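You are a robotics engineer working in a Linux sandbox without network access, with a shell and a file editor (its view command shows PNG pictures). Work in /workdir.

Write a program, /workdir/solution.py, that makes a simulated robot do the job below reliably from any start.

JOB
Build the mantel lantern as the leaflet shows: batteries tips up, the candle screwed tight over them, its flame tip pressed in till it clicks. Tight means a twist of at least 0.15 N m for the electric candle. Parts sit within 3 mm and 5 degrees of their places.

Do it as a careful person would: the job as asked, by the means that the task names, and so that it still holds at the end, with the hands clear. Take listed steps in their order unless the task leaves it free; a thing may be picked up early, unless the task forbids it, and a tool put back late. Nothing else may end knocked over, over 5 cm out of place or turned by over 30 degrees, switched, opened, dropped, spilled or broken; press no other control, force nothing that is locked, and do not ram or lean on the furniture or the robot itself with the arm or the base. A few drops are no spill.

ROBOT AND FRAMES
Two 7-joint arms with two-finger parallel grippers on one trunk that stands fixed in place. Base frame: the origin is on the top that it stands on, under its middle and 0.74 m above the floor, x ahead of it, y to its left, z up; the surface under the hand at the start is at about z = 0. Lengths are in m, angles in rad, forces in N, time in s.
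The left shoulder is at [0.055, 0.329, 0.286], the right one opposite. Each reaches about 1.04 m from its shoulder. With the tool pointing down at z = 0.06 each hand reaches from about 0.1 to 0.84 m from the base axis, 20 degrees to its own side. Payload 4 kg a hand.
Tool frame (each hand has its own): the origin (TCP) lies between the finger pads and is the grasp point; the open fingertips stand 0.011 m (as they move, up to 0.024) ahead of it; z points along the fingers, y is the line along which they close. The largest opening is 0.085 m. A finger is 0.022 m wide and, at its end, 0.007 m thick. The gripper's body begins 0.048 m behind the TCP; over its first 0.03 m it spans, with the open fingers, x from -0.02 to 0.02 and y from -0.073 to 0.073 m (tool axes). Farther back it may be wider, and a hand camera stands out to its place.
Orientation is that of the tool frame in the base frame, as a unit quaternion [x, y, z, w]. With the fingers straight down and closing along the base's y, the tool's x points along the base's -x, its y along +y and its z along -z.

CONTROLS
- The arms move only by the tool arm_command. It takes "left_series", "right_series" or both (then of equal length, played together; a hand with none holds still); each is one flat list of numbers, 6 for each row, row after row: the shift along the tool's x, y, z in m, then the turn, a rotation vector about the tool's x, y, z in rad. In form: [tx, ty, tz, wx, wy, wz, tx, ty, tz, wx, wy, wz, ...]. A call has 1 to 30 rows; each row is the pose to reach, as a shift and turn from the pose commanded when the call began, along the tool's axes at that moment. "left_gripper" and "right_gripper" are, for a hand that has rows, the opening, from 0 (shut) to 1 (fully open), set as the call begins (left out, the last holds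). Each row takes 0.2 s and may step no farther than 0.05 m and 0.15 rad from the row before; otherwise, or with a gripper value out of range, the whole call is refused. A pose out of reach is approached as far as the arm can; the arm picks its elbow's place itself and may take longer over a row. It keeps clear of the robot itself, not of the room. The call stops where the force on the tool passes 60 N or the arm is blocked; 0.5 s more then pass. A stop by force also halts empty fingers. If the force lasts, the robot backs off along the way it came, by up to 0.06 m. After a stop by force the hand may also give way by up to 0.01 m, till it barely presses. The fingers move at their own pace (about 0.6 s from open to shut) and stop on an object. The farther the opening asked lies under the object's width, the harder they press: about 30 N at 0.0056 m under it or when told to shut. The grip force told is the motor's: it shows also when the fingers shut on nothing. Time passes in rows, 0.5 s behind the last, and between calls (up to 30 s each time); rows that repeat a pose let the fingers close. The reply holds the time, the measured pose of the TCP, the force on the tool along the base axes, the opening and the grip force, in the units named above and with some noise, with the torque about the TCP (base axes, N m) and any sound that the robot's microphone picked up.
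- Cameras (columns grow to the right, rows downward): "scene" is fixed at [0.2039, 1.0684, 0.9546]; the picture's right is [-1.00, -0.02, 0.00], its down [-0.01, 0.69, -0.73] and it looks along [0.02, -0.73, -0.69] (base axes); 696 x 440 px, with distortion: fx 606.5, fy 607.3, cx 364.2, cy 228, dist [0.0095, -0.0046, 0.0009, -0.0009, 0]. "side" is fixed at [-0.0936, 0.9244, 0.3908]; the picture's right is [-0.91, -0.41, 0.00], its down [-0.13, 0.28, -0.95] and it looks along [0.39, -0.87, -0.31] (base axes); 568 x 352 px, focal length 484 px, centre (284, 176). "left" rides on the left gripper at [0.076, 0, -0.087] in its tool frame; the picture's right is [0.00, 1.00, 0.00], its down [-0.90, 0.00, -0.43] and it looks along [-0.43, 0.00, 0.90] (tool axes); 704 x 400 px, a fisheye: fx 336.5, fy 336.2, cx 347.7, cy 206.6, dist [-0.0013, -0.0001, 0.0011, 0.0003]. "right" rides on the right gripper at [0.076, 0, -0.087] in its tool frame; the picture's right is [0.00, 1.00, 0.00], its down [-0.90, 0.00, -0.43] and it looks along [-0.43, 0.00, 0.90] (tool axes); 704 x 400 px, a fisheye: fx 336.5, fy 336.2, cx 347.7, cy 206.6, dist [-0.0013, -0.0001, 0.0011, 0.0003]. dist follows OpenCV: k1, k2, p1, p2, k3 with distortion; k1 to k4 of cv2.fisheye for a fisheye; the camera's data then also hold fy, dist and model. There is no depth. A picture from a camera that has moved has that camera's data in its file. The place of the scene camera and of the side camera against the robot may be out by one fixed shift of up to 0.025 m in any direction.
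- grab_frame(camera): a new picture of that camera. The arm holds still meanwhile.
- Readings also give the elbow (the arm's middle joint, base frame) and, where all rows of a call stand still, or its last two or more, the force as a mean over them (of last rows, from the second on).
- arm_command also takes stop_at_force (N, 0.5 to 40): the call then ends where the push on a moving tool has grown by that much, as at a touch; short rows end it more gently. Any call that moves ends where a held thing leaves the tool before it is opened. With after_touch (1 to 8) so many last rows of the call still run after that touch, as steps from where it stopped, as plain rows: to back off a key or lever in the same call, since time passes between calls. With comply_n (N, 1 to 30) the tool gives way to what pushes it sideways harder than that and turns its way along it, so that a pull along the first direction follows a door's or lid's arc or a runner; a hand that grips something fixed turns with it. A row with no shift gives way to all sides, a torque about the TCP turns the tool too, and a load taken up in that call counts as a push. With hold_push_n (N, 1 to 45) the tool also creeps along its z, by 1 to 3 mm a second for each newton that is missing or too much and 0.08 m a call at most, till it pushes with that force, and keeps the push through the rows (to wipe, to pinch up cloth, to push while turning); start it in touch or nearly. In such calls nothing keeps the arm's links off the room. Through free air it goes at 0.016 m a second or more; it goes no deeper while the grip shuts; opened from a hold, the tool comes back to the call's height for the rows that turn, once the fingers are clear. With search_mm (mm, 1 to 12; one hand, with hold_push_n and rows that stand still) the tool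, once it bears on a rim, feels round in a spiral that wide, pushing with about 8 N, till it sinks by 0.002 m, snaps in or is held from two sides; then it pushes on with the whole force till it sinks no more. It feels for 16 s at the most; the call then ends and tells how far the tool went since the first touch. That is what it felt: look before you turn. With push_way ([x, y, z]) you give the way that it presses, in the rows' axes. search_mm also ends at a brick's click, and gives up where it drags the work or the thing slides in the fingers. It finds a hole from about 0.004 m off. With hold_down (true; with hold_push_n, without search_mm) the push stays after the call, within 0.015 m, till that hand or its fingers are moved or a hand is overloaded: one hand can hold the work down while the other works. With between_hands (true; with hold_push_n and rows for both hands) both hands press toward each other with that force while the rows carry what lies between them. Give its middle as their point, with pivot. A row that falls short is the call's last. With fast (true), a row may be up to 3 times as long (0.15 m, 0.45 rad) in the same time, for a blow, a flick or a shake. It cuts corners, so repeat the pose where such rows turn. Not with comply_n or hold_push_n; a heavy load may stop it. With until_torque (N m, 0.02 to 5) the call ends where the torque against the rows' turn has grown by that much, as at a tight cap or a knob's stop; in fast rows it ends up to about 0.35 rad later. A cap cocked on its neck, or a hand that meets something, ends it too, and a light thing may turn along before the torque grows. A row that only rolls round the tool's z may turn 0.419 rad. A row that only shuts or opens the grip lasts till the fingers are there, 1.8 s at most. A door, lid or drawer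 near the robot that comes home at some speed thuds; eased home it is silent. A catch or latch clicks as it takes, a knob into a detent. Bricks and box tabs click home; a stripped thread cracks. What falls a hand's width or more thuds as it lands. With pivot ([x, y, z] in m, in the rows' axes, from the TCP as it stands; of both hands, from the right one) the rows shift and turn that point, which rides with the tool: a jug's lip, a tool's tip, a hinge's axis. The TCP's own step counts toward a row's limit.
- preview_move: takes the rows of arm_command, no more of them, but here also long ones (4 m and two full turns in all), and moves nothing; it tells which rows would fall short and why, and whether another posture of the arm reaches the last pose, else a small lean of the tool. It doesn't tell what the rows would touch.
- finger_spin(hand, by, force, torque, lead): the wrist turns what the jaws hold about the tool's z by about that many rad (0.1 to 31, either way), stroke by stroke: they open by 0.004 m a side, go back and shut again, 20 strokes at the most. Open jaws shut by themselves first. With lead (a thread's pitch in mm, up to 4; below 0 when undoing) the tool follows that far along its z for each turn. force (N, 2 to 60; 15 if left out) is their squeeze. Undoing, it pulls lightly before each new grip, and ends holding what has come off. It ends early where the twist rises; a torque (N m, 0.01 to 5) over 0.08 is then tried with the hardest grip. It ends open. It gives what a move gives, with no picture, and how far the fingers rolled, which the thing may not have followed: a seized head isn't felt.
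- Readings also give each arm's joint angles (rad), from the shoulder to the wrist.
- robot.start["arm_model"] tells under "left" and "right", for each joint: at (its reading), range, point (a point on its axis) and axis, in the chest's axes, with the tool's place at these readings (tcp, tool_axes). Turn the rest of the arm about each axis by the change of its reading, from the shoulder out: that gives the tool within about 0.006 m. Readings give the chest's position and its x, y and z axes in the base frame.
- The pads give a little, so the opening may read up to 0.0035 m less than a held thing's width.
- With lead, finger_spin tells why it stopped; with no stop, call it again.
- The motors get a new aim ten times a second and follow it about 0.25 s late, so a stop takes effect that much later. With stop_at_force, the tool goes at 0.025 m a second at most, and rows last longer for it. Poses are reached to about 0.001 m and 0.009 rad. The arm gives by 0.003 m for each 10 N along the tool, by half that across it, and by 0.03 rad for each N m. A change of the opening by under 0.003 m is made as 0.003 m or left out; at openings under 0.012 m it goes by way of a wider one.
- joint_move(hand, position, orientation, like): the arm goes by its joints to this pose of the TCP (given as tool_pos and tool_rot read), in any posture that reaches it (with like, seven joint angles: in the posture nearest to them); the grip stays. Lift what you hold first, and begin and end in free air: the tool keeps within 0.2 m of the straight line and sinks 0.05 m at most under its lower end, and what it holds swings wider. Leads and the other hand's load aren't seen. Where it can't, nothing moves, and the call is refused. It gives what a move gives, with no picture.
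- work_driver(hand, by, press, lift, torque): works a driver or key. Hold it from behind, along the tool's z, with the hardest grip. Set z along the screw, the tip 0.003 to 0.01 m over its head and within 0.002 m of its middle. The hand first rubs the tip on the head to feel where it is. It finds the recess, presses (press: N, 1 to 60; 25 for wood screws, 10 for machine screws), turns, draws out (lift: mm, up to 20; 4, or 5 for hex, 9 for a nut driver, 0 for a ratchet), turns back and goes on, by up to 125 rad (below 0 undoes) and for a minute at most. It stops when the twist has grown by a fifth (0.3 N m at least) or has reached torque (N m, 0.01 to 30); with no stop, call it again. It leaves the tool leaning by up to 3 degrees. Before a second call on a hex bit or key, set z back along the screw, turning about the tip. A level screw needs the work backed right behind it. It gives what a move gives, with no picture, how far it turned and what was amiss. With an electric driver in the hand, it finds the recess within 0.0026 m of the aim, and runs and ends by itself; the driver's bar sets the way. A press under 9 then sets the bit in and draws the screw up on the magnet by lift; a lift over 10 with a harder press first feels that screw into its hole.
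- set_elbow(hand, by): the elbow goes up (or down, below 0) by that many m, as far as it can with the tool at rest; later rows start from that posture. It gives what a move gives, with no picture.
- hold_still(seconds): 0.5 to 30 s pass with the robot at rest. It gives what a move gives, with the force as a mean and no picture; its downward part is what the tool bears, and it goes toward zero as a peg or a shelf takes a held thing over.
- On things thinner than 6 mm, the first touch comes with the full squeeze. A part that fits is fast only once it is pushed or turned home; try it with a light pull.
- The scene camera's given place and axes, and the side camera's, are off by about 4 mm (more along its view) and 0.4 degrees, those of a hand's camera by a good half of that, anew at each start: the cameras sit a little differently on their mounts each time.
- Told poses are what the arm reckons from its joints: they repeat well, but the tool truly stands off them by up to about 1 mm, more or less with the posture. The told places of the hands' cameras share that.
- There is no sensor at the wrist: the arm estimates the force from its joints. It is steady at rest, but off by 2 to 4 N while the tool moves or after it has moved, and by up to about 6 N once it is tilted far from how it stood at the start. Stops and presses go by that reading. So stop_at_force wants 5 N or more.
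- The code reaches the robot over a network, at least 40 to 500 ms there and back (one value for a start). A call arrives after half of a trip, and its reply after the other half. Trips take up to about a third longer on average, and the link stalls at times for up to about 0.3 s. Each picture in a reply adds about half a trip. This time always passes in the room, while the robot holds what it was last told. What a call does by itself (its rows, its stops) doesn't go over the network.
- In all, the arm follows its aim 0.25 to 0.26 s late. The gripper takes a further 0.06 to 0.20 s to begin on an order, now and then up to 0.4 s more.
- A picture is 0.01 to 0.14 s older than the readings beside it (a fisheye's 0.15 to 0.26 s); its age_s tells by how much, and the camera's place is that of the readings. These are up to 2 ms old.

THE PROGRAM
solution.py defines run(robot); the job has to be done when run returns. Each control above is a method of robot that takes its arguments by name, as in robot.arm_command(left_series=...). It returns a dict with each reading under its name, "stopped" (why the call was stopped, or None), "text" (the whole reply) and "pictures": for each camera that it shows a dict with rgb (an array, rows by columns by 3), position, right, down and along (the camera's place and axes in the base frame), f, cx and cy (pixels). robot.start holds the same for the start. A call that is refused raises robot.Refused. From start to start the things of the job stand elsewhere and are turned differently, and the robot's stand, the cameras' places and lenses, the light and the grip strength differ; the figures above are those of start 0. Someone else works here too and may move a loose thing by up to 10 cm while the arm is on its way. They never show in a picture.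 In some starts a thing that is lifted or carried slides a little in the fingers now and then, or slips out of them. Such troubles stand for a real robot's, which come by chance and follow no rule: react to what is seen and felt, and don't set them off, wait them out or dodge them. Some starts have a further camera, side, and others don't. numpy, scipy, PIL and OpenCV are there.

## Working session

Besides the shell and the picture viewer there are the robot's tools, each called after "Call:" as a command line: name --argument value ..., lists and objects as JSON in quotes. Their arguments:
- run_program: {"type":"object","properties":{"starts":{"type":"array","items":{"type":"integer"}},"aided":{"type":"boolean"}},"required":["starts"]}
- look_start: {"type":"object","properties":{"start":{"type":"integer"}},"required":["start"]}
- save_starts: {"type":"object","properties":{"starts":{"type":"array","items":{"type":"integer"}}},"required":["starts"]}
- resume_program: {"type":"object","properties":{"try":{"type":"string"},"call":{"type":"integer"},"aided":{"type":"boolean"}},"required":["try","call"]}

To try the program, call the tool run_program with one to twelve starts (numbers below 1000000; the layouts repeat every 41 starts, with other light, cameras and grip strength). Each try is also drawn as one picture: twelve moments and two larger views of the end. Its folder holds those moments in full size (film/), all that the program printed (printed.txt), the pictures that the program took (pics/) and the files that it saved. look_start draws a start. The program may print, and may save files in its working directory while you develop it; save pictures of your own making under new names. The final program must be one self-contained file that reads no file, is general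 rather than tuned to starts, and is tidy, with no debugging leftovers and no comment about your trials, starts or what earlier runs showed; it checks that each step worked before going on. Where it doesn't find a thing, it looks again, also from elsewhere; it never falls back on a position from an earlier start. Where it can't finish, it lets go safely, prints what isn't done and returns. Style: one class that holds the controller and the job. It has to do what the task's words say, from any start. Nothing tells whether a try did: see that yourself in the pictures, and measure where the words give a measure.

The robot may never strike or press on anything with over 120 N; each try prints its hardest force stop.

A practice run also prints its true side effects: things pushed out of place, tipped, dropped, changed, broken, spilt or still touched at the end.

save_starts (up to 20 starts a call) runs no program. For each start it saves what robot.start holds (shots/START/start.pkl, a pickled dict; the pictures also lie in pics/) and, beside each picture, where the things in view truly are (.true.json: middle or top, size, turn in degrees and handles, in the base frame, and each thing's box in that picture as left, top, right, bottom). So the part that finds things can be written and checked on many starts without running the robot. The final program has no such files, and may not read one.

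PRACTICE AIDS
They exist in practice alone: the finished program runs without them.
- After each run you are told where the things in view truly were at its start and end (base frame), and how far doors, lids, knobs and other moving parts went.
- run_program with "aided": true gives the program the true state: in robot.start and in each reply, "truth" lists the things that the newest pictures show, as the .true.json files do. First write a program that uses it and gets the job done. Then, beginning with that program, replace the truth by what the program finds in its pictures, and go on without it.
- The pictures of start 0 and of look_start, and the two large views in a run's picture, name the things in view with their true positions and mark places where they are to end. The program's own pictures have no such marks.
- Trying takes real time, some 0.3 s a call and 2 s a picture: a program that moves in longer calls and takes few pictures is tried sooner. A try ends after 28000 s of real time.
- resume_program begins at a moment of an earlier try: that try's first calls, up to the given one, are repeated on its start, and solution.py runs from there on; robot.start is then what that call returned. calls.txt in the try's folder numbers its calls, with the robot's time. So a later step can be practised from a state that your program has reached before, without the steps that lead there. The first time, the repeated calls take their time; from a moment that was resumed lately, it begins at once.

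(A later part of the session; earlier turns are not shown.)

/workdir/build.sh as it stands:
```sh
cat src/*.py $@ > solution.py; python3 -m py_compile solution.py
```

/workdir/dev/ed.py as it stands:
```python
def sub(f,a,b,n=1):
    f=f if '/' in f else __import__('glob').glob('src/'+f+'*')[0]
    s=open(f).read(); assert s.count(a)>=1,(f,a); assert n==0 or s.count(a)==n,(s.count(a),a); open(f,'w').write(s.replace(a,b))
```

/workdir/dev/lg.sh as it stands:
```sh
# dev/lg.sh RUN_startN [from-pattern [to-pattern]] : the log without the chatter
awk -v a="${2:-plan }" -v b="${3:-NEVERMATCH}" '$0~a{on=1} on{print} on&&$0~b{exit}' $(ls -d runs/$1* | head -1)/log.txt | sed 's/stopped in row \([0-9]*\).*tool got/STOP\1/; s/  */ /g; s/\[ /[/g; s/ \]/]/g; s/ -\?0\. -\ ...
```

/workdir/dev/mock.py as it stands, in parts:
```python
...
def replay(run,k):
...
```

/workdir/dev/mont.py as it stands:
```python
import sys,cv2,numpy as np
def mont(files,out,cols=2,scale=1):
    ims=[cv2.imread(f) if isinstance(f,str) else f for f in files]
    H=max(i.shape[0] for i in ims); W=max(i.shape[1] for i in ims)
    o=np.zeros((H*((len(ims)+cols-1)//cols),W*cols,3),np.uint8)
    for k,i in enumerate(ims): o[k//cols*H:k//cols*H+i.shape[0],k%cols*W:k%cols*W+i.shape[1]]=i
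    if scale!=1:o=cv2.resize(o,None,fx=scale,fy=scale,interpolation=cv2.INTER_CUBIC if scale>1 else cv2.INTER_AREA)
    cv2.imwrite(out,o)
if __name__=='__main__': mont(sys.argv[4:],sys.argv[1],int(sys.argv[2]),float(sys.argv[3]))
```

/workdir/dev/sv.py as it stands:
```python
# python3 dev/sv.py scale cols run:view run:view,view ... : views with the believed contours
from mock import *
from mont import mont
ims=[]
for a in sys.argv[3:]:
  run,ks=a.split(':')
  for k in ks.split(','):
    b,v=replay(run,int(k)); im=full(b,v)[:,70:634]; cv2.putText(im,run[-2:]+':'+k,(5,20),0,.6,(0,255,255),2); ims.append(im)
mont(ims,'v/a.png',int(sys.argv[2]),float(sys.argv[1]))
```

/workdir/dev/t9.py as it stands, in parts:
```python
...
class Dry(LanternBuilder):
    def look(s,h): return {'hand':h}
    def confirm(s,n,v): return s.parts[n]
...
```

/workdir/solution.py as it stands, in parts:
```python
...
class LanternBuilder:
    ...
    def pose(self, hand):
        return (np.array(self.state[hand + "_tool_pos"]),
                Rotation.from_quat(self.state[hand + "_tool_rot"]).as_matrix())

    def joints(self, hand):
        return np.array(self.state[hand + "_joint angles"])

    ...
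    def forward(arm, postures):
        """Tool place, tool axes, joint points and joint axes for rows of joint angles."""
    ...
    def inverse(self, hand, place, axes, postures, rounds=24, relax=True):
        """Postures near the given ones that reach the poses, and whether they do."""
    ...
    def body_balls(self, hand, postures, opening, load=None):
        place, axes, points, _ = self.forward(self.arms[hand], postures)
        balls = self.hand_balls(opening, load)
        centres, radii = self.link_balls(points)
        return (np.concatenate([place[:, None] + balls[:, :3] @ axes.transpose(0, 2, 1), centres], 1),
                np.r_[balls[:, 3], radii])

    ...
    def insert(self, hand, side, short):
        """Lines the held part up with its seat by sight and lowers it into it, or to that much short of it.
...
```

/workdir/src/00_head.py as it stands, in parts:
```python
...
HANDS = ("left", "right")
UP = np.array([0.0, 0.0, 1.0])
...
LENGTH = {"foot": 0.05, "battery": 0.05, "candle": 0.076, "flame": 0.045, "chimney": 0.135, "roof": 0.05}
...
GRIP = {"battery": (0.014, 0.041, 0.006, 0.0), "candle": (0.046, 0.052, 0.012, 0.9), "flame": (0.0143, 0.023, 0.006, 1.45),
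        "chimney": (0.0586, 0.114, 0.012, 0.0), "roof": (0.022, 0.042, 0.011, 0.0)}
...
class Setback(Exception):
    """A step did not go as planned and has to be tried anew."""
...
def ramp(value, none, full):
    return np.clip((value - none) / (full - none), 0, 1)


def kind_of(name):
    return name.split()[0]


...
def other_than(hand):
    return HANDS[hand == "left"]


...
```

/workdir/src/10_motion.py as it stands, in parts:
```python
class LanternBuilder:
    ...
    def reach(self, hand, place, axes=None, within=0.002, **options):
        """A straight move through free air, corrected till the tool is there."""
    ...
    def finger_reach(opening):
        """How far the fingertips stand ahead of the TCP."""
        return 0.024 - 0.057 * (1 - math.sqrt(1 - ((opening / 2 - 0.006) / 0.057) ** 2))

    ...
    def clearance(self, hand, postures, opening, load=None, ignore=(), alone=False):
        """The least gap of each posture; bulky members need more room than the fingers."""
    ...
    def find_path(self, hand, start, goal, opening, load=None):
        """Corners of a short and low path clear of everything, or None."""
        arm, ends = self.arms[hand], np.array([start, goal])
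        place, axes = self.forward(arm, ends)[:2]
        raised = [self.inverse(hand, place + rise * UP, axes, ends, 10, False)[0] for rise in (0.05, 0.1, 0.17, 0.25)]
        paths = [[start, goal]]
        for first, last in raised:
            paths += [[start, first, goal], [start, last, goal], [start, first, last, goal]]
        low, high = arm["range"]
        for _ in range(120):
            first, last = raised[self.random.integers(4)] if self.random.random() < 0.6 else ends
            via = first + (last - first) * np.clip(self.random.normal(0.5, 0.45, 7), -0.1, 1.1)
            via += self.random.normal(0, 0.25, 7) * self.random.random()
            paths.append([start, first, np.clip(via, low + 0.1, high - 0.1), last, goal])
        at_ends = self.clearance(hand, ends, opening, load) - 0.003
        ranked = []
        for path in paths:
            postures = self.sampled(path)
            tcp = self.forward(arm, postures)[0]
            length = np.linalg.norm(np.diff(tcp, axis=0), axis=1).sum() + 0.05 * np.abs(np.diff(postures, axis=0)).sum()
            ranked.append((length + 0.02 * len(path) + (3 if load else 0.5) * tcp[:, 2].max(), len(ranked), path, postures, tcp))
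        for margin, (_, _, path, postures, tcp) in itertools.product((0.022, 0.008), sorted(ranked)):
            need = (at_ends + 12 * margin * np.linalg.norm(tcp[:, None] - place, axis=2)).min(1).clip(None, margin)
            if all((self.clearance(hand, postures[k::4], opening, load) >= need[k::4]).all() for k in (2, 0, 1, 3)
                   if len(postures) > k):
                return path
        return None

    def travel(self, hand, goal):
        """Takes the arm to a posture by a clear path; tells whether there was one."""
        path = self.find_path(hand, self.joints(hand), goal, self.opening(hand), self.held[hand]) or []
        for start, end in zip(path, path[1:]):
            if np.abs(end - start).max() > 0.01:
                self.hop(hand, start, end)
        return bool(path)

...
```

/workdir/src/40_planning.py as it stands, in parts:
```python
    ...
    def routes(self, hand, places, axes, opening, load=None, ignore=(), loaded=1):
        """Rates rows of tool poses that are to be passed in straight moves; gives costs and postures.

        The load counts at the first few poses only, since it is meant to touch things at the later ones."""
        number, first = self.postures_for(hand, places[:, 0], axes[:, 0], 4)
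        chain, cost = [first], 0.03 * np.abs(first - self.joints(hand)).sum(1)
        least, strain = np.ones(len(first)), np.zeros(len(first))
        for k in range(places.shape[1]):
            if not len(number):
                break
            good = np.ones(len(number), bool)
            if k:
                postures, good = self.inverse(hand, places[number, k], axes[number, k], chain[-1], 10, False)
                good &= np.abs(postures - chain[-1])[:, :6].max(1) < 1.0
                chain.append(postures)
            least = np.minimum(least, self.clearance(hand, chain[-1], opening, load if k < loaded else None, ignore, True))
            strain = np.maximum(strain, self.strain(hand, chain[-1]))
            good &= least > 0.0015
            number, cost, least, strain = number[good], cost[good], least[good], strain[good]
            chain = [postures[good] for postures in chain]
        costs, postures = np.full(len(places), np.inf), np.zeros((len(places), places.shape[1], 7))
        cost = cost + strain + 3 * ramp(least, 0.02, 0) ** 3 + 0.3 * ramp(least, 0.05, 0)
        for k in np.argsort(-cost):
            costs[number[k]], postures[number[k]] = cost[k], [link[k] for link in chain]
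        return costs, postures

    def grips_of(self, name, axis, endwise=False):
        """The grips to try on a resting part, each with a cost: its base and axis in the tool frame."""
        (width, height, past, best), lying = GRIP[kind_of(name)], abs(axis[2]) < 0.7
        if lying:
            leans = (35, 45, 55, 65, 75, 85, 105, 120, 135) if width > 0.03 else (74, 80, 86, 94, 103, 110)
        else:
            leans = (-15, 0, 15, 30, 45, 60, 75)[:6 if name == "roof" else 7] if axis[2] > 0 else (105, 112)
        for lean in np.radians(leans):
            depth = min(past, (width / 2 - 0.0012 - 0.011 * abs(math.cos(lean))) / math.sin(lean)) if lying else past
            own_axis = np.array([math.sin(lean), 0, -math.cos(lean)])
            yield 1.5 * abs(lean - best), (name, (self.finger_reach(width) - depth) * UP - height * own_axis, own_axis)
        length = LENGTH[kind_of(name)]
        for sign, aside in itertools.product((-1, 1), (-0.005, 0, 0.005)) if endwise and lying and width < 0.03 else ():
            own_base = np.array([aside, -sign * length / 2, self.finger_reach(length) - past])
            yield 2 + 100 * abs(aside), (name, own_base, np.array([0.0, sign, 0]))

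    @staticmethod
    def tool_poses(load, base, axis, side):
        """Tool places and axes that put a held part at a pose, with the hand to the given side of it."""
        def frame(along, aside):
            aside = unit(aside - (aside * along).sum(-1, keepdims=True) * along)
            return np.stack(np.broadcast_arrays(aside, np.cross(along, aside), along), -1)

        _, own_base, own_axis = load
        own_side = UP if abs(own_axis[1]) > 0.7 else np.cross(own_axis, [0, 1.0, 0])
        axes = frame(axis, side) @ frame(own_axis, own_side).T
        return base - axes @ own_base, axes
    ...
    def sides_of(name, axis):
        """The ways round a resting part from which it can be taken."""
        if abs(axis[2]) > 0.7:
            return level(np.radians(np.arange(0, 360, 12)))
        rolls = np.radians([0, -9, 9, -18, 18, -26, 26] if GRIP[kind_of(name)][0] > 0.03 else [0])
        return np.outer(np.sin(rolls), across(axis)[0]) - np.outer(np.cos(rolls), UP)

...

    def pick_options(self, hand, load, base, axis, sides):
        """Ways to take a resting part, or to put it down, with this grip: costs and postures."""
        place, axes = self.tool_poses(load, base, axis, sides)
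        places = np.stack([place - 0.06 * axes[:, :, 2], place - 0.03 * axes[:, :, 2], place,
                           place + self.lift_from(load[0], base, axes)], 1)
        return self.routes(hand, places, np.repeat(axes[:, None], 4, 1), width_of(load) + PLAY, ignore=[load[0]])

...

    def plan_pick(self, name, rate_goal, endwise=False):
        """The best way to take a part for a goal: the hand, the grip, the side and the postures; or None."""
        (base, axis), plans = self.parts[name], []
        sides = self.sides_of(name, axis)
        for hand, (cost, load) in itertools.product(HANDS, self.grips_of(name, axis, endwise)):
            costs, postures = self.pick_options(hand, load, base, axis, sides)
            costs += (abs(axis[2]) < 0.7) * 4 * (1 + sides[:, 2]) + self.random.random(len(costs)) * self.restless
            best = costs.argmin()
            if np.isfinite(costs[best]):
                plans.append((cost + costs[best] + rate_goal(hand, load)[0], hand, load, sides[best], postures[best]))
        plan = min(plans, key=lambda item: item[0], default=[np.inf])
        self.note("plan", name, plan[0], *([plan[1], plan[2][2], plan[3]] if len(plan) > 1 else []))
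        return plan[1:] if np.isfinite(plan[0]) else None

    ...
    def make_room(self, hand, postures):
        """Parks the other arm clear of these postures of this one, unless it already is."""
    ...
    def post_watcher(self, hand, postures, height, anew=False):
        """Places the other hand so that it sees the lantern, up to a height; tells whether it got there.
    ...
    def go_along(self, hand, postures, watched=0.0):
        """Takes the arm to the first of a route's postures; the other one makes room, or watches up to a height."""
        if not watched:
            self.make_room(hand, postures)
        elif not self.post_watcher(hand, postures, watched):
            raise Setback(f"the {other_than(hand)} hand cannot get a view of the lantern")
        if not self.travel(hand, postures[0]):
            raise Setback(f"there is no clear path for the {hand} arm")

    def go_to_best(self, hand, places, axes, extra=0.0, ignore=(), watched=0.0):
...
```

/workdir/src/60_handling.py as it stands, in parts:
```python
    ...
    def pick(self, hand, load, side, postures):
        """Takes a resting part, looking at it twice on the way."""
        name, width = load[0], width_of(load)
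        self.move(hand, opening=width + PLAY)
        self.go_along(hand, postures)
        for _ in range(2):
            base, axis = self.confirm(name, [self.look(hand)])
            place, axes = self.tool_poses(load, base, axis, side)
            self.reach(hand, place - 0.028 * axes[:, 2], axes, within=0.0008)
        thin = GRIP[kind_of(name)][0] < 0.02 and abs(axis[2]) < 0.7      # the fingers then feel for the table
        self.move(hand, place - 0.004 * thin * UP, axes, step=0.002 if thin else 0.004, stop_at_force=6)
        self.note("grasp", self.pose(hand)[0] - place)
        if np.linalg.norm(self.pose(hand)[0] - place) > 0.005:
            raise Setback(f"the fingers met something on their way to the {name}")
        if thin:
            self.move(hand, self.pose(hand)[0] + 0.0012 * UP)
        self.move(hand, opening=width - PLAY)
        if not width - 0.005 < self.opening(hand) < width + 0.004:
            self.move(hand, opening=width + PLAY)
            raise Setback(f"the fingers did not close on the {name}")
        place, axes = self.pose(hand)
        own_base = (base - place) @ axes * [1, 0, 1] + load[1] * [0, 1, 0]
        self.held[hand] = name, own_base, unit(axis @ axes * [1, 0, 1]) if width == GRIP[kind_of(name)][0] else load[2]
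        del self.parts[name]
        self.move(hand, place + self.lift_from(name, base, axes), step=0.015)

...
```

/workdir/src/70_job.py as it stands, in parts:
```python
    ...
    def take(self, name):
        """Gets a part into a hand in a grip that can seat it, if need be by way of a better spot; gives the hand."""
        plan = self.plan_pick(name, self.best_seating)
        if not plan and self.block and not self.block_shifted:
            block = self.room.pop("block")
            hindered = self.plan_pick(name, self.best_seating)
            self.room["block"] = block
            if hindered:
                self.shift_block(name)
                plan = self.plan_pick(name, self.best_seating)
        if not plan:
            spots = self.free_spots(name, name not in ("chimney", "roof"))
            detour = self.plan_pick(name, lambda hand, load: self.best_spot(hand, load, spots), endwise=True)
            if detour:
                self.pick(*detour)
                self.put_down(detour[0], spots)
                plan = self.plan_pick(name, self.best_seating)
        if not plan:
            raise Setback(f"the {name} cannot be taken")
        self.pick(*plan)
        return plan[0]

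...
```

```bash
cd /workdir && for d in runs/02[0-3]_start*; do echo -n "$(basename $d):$(grep -c refused $d/log.txt) "; done; echo; grep -h refused runs/02[0-2]*/log.txt runs/023_start{0,1,2,9,10,11,13}/log.txt | sed 's/  */ /g' | cut -c1-260 | head -8; cat dev/mock.py | head -60; grep -n "view 9[4-5]" -A0 runs/023_start12/log.txt; grep -n "joint_move" runs/023_start12/calls.txt | tail -60 | head -8 | cut -c1-250
```

```text
020_start4:0 021_start0:6 021_start1:1 021_start2:1 021_start3:1 021_start5:0 021_start6:0 022_start0:0 022_start1:1 022_start2:1 022_start5:0 022_start7:0 022_start8:1 023_start0:2 023_start1:1 023_start10:0 023_start11:0 023_start12:50 023_start13:1 023_start2:1 023_start9:0 
[449] refused left 3 [-1.0833 0.8599 -0.7968 2.3802 -0.5206 0.6768 -1.2964] [-0.6035 1.3817 -0.8694 2.1765 -0.5282 0.7444 2.5641] [0.28 0.2072 0.1429] [0.236 0.0547 0.1508] it found no way there; nothing moved
[627] refused left 2 [ 0.3229 0.0581 0.6691 2.2211 1.1658 0.0072 -2.5756] [ 0.1047 0.0295 0.483 2.3931 2.3896 -1.0898 -2.2779] [0.5354 0.4986 0.3048] [0.2863 0.2168 0.2277] it found no way there; nothing moved
[627] refused left 1 [ 0.3229 0.0581 0.6691 2.2211 1.1658 0.0072 -2.5756] [ 0.2138 0.0438 0.576 2.3071 1.7777 -0.5413 -2.4267] [0.5354 0.4986 0.3048] [0.503 0.3281 0.2737] it found no way there; nothing moved
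[654] refused left 2 [-0.3131 -0.3341 -0.0565 2.4307 1.6041 -0.7849 0.1151] [-0.2816 -0.2171 -0.0283 2.1654 0.802 0.2783 0.1755] [0.4252 0.1975 0.4045] [0.4866 0.5018 0.4162] it found no way there; nothing moved
[701] refused left 2 [-0.1788 0.0842 0.0898 1.8068 0.5805 0.1849 0.1559] [-0.1657 0.2524 0.131 2.2746 1.154 -1.5161 0.0834] [0.6392 0.5188 0.4653] [0.526 0.167 0.4856] it found no way there; nothing moved
[705] refused left 1 [-0.1722 0.1683 0.1104 2.0407 0.8673 -0.6656 0.1197] [-0.1657 0.2524 0.131 2.2746 1.154 -1.5161 0.0834] [0.6716 0.3501 0.465 ] [0.526 0.167 0.4856] it found no way there; nothing moved
[134] refused left 3 [-0.2411 0.9242 -0.216 1.345 -0.6397 1.1893 -1.0304] [-0.3367 1.1061 -0.3598 1.4865 -0.664 1.4893 2.5109] [0.5966 0.1846 0.127 ] [0.4476 0.1427 0.1425] it found no way there; nothing moved
[352] refused right 3 [-0.0589 0.8063 -0.0621 1.8702 -0.8751 1.2514 -1.3194] [-0.3246 0.7555 -0.3566 1.8893 -0.5106 1.233 2.5639] [ 0.3835 -0.1013 0.1362] [ 0.3366 -0.1649 0.1553] it found no way there; nothing moved
import sys,pickle,time,json; sys.path.insert(0,'.'); sys.path.insert(0,'dev')
import numpy as np
from scipy.spatial.transform import Rotation
np.set_printoptions(precision=4,suppress=True,linewidth=170)
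class Mock:
    "kinematics only"
    class Refused(Exception): pass
    def __init__(s,i):
        s.i=i; s.start=pickle.load(open(f'shots/{i}/start.pkl','rb')); s.b=None; s.log=[]
    def put(s,h,q):
        p,R=s.b.forward(s.b.arms[h],np.array([q]))[:2]
        return {h+'_tool_pos':p[0].tolist(),h+'_tool_rot':Rotation.from_matrix(R[0]).as_quat().tolist(),h+'_joint angles':list(q),'stopped':None,'text':''}
    def joint_move(s,hand,position,orientation,like):
        s.log.append(('jm',hand,np.round(position,3))); return s.put(hand,np.array(like))
    def arm_command(s,**k):
        out={'stopped':None,'text':''}
        for h in('left','right'):
            if h+'_series' in k:
                p,R=s.b.pose(h); q=s.b.joints(h)
                for r in np.reshape(k[h+'_series'],(-1,6)):
                    q=s.b.inverse(h,(p+R@r[:3])[None],(R@Rotation.from_rotvec(r[3:]).as_matrix())[None],q[None],8,False)[0][0]
                out.update(s.put(h,q))
                if h+'_gripper' in k: out[h+'_grip_width']=k[h+'_gripper']*.085
        return out
    def grab_frame(s,camera): return {'pictures':{}}
def truth(i):
    out={}
    import glob
    for f in glob.glob(f'shots/{i}/pics/*.true.json'):
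        for t in json.load(open(f)) if isinstance(json.load(open(f)),list) else json.load(open(f))['things']:
            out[(t['name'],tuple(np.round(t.get('middle',t.get('top')),3)))]=t
    return list(out.values())
import glob,cv2
def truth(i):
    th={}
    for f in glob.glob(f'shots/{i}/pics/*.true.json'):
        for t in json.load(open(f))['things']: th[(t['name'],tuple(t['centre']))]=t
    out={}; nb=0
    for (n,c),t in sorted(th.items()):
        n={'tip':'flame'}.get(n.split()[-1],n.split()[-1]); c=np.array(c); y=np.radians(t['yaw'])
        if n=='battery': nb+=1; n=f'battery {nb}'
        if n in('leaflet','block'): out[n]=(c,y); continue
        L={'foot':.05,'battery':.05,'candle':.076,'flame':.045,'chimney':.135,'roof':.05}[n.split()[0]]
        a=np.array([0,0,1.])
        if t['tilt']>45:
            y+={'candle':np.pi,'flame':-np.pi/2,'battery':np.pi}[n.split()[0]]; a=np.array([np.cos(y),np.sin(y),0])
        out[n]=(c-a*L/2,a)
    if i==22: out['block']=(np.array([.19,.085,.009]),-np.pi/2)
    return out
def loadpic(f):
    p=json.load(open(f.replace('.png','.json'))); p['rgb']=cv2.imread(f)[:,:,::-1].copy(); return p
SURVEYS={int(d.split('start')[1]):d for d in sorted(glob.glob('runs/01[45]_start*'))}
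def survey_pics(i):
    return [f for f in sorted(glob.glob(SURVEYS[i]+'/pics/*.png')) if 'left' in f or 'right' in f]
def view_of(b,f,opening=None):
    "offline view from a saved hand picture"
    CAMERA_AT=np.array([.076,0,-.087])
    p=loadpic(f); h='left' if 'left' in f.split('/')[-1] else 'right'
    A=Rotation.from_matrix(np.column_stack([p['right'],p['down'],p['along']])).as_matrix()
    M=np.array([[0,-.902,-.4317],[1,0,0],[0,-.4317,.902]]); R=Rotation.from_matrix(A@M.T).as_matrix()
282:[813] view 94 left
--
284:[816] view 95 left
176:176 303.2 s joint_move
177:177 307.7 s joint_move
184:184 318.6 s joint_move
185:185 325.1 s joint_move
196:196 352.4 s joint_move
200:200 358.1 s joint_move
201:201 360.3 s joint_move
202:202 364.8 s joint_move
```

```bash
cd /workdir && python3 dev/sv.py 1 2 023_start0:33,46 023_start13:33,34,38,44 2>&1 | tail -3
```

```text
(no output)
```

View /workdir/v/a.png

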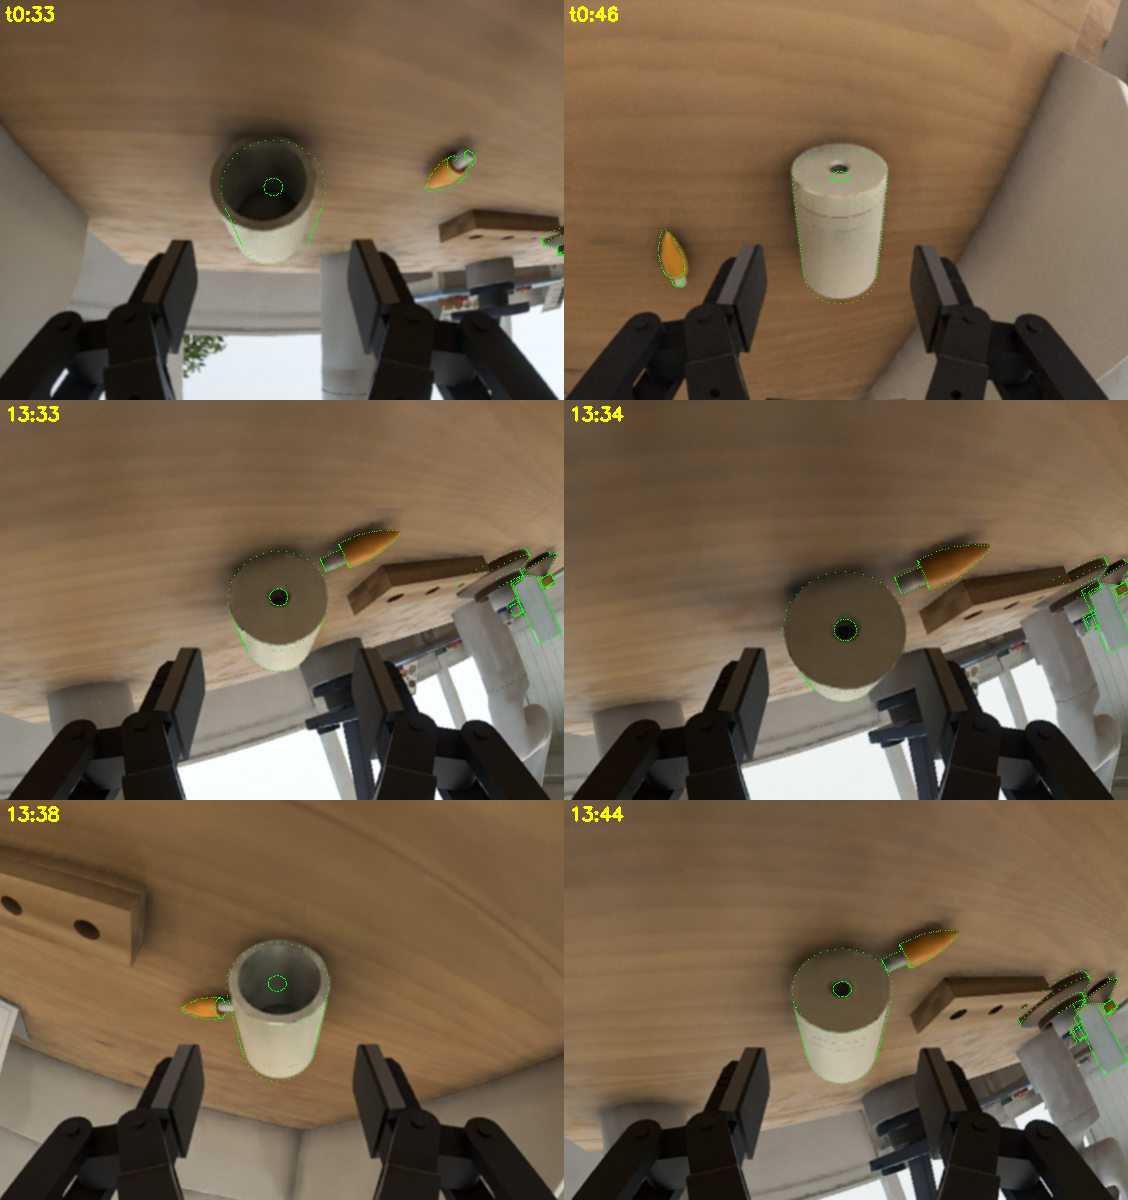

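```bash
cd /workdir && cat > /tmp/g1.py <<'EOF'
import sys; sys.path.insert(0,'dev')
from mock import *
from solution import *
b,v=replay('023_start12',95)
ql=b.joints('left'); print(ql)
p,R=b.pose('left'); ql=b.inverse('left',(p+[0,0,0.01])[None],R[None],ql[None],10,False)[0][0]
L,rl=b.body_balls('left',ql[None],0.06); 
print('left pts',b.forward(b.arms['left'],ql[None])[2][0][[1,3,5]])
for q in ([.9778,-.0193,-.0011,1.1694,.0512,1.3759,-.624],[.9969,.3367,-.0235,1.2336,.0495,1.2934,-.8478],[1.0017,.4257,-.0291,1.2496,.049,1.2727,-.9037],[1.0065,.5147,-.0347,1.2657,.0486,1.2521,-.9597],[1.016,.6927,-.0459,1.2978,.0477,1.2108,-1.0716],[1.553,.658,1.045,1.208,-.567,1.484,-.538],[1.524,.782,1.281,1.031,-.724,1.761,-.52]):
    C,r=b.body_balls('right',np.array([q]),0.0)
    d=np.linalg.norm(C[0][:,None]-L[0][None],axis=2)-r[:,None]-rl[None]
    i,j=np.unravel_index(d.argmin(),d.shape); print(round(d.min(),3),i-len(r),j-len(rl),C[0][i],L[0][j], b.forward(b.arms['right'],np.array([q]))[2][0][[3,5]].ravel())
EOF
python3 /tmp/g1.py; grep -n "near the other\|near its\|blocked" runs/0[12]*/log.txt | cut -c1-200 | head; sh dev/lg.sh 023_start12 "." "calibrated left" | head -30
```

```text
[ 1.272  1.066 -0.187  0.656  0.311  1.206  2.555]
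left pts [[ 0.0649  0.3317  0.2858]
 [ 0.1725 -0.0191  0.4919]
 [ 0.2237 -0.3273  0.4564]]
0.06 -9 -1 [ 0.0619 -0.3363  0.4961] [ 0.2134 -0.2656  0.4635] [ 0.0596 -0.3396  0.7064  0.2144 -0.0979  0.8349]
0.004 -9 -1 [ 0.1019 -0.2745  0.4844] [ 0.2134 -0.2656  0.4635] [ 0.1396 -0.2162  0.6829  0.2989  0.0549  0.6833]
-0.006 -9 -1 [ 0.111  -0.2597  0.4774] [ 0.2134 -0.2656  0.4635] [ 0.1578 -0.1866  0.6691  0.3134  0.0848  0.6365]
-0.025 -8 -2 [ 0.1328 -0.2244  0.5129] [ 0.2032 -0.204   0.4706] [ 0.1749 -0.1579  0.6521  0.325   0.1107  0.587 ]
-0.055 -8 -2 [ 0.1519 -0.1912  0.4866] [ 0.2032 -0.204   0.4706] [ 0.2057 -0.1045  0.6097  0.3394  0.1499  0.4821]
-0.009 -3 -5 [0.1747 0.0056 0.6132] [ 0.1725 -0.0191  0.4919] [ 0.073  -0.0684  0.6153  0.3272  0.1165  0.6101]
-0.03 -5 -5 [ 0.0838 -0.0299  0.58  ] [ 0.1725 -0.0191  0.4919] [ 0.0838 -0.0299  0.58    0.3481  0.131   0.6361]
runs/023_start12/log.txt:312:[869] !! arm_command None stopped in row 1 (left hand): the arm was blocked (arm near the other arm); the commanded pose is now the measured one
runs/023_start12/log.txt:318:[875] !! arm_command None stopped in row 1 (left hand): the arm was blocked (arm near the other arm); the commanded pose is now the measured one
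runs/023_start12/log.txt:324:[880] !! arm_command None stopped in row 1 (left hand): the arm was blocked (arm near the other arm); the commanded pose is now the measured one
v1 v2 v3 v4 v5 v6 [38] block .7523 [.278 .148] 1.7017
[38] refit roof [.1717 -.223 .] .7033 .9665
[38] refit chimney [.2826 -.3939 -.] .5268 .8318
[38] refit chimney [.3015 -.3677 .0293 -.5705 -.8213 .] .2774 .9506
[38] refit flame [.2444 .0697 .0072 .2722 -.9622 .] .667 .9053
[38] refit candle [.2544 .3076 .0229 .0206 .9998 .] .6605 .8719
[38] refit candle [.2566 .3839 .0229 -.0223 -.9998 .] .6631 .869
[38] refit candle [.2822 .2968 .0229 -.4035 .915 .] .3704 .7077
[38] refit candle [.2497 .3683 .0229 .4072 -.9133 .] .3906 .6851
[38] refit battery 2 [.1625 .2115 -.] .7353 .9014
[38] refit battery 2 [.1538 -.12 -.] .7675 .8523
[38] refit battery 1 [.1538 -.12 -.] .7675 .8523
v7 [65] gone foot
v8 [70] gone foot
v9 [74] gone foot
v10 [77] gone foot
v11 [77] calibrated left [.0027 .0006 .004 -.003 .0001 -.0006] [.2946 -.0659 .0001] [.6806 .1279 .1441 .1568 .1505]
```

```bash
cd /workdir && cat > /tmp/e3.py <<'EOF'
import sys; sys.path.insert(0,'dev')
from ed import sub
sub('10','''        at_ends = self.clearance(hand, ends, opening, load) - 0.003
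''','''        at_ends = self.clearance(hand, ends, opening, load) - 0.003
        if at_ends[1] < min(0, self.clearance(hand, ends, opening, load, alone=True)[1]) - 0.004:
            return None
''')
sub('40','''        chain, cost = [first], 0.03 * np.abs(first - self.joints(hand)).sum(1)
''','''        crossing = ramp(places[number, 0, 1] * (1 if hand == "right" else -1), 0.1, 0.4)
        chain, cost = [first], 0.03 * np.abs(first - self.joints(hand)).sum(1) + 2 * crossing
''')
s=open('src/40_planning.py').read()
a=s.index('    def grips_of('); b=s.index('    @staticmethod\n    def tool_poses')
s=s[:a]+'''    def grips_of(self, name, axis):
        """The grips to try on a resting part, each with a cost: its base and axis in the tool frame."""
        (width, height, past, best), lying = GRIP[kind_of(name)], abs(axis[2]) < 0.7
        if lying:
            leans = (35, 45, 55, 65, 75, 85, 105, 120, 135) if width > 0.03 else (74, 80, 86, 94, 103, 110)
        else:
            leans = (-15, 0, 15, 30, 45, 60, 75)[:6 if name == "roof" else 7] if axis[2] > 0 else (105, 112)
        for lean in np.radians(leans):
            depth = min(past, (width / 2 - 0.0012 - 0.011 * abs(math.cos(lean))) / math.sin(lean)) if lying else past
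            own_axis = np.array([math.sin(lean), 0, -math.cos(lean)])
            yield 1.5 * abs(lean - best), (name, (self.finger_reach(width) - depth) * UP - height * own_axis, own_axis)

    def makeshift_grips(self, name, axis):
        """Grips that serve only to move a thin part that lies: with the pads' corners, or end to end."""
        width, length = GRIP[kind_of(name)][0], LENGTH[kind_of(name)]
        if width > 0.03 or abs(axis[2]) > 0.7:
            return
        for lean in np.radians((45, 60, 120, 135)):
            sin, cos = math.sin(lean), math.cos(lean)
            middle = [math.copysign(0.011, cos), 0, self.finger_reach(width)] - 0.4 * width * np.array([cos, 0, sin])
            yield 2, (name, middle - length / 2 * np.array([sin, 0, -cos]), np.array([sin, 0, -cos]))
        pinches = (0, 0.006), (-0.005, 0.006), (0.005, 0.006), (-0.007, 0.004), (0.007, 0.004)
        for sign, (aside, past) in itertools.product((-1, 1), pinches):
            own_base = np.array([aside, -sign * length / 2, self.finger_reach(length) - past])
            yield 2 + 100 * abs(aside), (name, own_base, np.array([0.0, sign, 0]))

'''+s[b:]
open('src/40_planning.py','w').write(s)
sub('40','''if GRIP[kind_of(name)][0] > 0.03 else [0])''','''if GRIP[kind_of(name)][0] > 0.03 else [0, -30, 30, -45, 45])''')
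sub('40','''    def pick_options(self, hand, load, base, axis, sides):
        """Ways to take a resting part, or to put it down, with this grip: costs and postures."""
        place, axes = self.tool_poses(load, base, axis, sides)
        places = np.stack([place - 0.06 * axes[:, :, 2], place - 0.03 * axes[:, :, 2], place,
''','''    @staticmethod
    def lookout(axes):
        """How far above its way to a part a hand stays while it looks, if its camera is on its lower side."""
        return np.clip(-0.11 * axes[..., 2, :1], 0, 0.08) * UP

    def pick_options(self, hand, load, base, axis, sides):
        """Ways to take a resting part, or to put it down, with this grip: costs and postures."""
        place, axes = self.tool_poses(load, base, axis, sides)
        places = np.stack([place - 0.06 * axes[:, :, 2] + self.lookout(axes), place - 0.03 * axes[:, :, 2], place,
''')
sub('40','''    def plan_pick(self, name, rate_goal, endwise=False):''','''    def plan_pick(self, name, rate_goal, makeshift=False):''')
sub('40','''        sides = self.sides_of(name, axis)
        for hand, (cost, load) in itertools.product(HANDS, self.grips_of(name, axis, endwise)):
''','''        sides, grips = self.sides_of(name, axis), list(self.grips_of(name, axis))
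        if makeshift:
            grips += self.makeshift_grips(name, axis)
        for hand, (cost, load) in itertools.product(HANDS, grips):
''')
sub('70','endwise=True','makeshift=True')
sub('40','''        """Takes the arm to the first of a route's postures; the other one makes room, or watches up to a height."""
        if not watched:
            self.make_room(hand, postures)
        elif not self.post_watcher(hand, postures, watched):
            raise Setback(f"the {other_than(hand)} hand cannot get a view of the lantern")
        if not self.travel(hand, postures[0]):
            raise Setback(f"there is no clear path for the {hand} arm")
''','''        """Takes the arm to the first of a route's postures; the other one makes room, then watches up to a height."""
        self.make_room(hand, postures)
        if not self.travel(hand, postures[0]):
            raise Setback(f"there is no clear path for the {hand} arm")
        if watched and not self.post_watcher(hand, postures, watched):
            raise Setback(f"the {other_than(hand)} hand cannot get a view of the lantern")
''')
sub('60','''        for _ in range(2):
            base, axis = self.confirm(name, [self.look(hand)])
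            place, axes = self.tool_poses(load, base, axis, side)
            self.reach(hand, place - 0.028 * axes[:, 2], axes, within=0.0008)
''','''        for share in (0.7, 0):
            base, axis = self.confirm(name, [self.look(hand)])
            place, axes = self.tool_poses(load, base, axis, side)
            self.reach(hand, place - 0.028 * axes[:, 2] + share * self.lookout(axes), axes, within=0.0008)
''')
EOF
python3 /tmp/e3.py && ./build.sh && cat dev/t9.py; sh dev/lg.sh 023_start1 "slipped" | head -12;  sh dev/lg.sh 023_start12 "plan candle" grasp | grep -v refit | head
```

```text
from mock import *
import solution
from solution import *
# dry run with a blind mock: pictures and fits are replaced by the truth
class Dry(LanternBuilder):
    def look(s,h): return {'hand':h}
    def confirm(s,n,v): return s.parts[n]
    def measure(s,h): return s.seat_of(s.held[h][0])
    def inspect(s,h,n): return s.parts[n][0][2]
    def note(s,*a):
        if a[0]=='plan': s.o+=' %s:%s'%(a[1][:2],'-' if not np.isfinite(a[2]) else '%s%.0f/%.1f'%(a[3][0],np.degrees(np.arctan2(a[4][0],-a[4][2])),a[2]))
        if a[0]=='watcher': s.o+=' w%.0f'%a[3]
        if a[0]=='put down': s.o+=' PUT%.1f'%a[2]
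    def shift_block(s,n): s.o+=' SHIFT'; super().shift_block(n)
    def opening(s,h): return max(s.state[h+'_grip_width'],s.w.get(h,0))
    def pick(s,h,load,*a): s.w={h:width_of(load)}; super().pick(h,load,*a)
    def let_go(s,h): s.w={}; super().let_go(h)
    def move(s,h,place=None,*a,**k):
        if k.get('stop_at_force')==40: place=place+.004*UP; r=super().move(h,place,*a,**k); r['heard']='snap'; return r
        return super().move(h,place,*a,**k)
solution.LanternBuilder=Dry
Mock.finger_spin=lambda s,**k:{'stopped':'rose to the torque','text':'','fingers rolled':1,'strokes':1}
for a in sys.argv[1:]:
    b=true_world(int(a.strip('f'))); t=time.time(); b.o=''; b.w={}
    if 'f' in a: p=b.parts['flame']; b.parts['flame']=p[0]+.045*p[1],-p[1]
    for n in STEPS:
        for k in range(2):
            try: b.install(n); break
            except Setback as e: b.o+=f' !!{e}!!'; b.withdraw(); b.restless=.3
        else: break
        b.restless=0
    print(a,b.o,'t%.0f'%(time.time()-t),flush=True)
[205] Setback: the battery 2 slipped out of the fingers
v27 v28 v29 [226] block .9332 [.64 .056] 2.6442
[226] refit battery 2 [.8173 -.0931 .0068 .3218 .9468 .] .692 .799
[226] plan battery 2 inf
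[226] plan battery 2 inf
[226] plan battery 2 inf
[226] Setback: the battery 2 cannot be taken
[226] plan battery 2 inf
[226] plan battery 2 inf
[226] plan battery 2 inf
[226] Setback: the battery 2 cannot be taken
[226] plan battery 2 inf
[284] plan candle .9734 right [.8192 . -.5736] [-.1564 .0035 -.9877]
[312] Setback: the candle is not where it was
v43 v44 v45 [338] block .951 [.276 .15] 1.7279
[338] plan candle 2.3827 left [.9659 . -.2588] [-.3089 .0067 -.9511]
[354] Setback: the candle is not where it was
[354] plan candle 1.0652 right [.8192 . -.5736] [-.1564 .0035 -.9877]
[368] Setback: the candle is not where it was
v49 v50 v51 [392] block .8247 [.276 .158] 4.8695
[392] plan candle 1.1236 right [.8192 . -.5736] [-.1564 .0033 -.9877]
[409] Setback: the candle is not where it was
```

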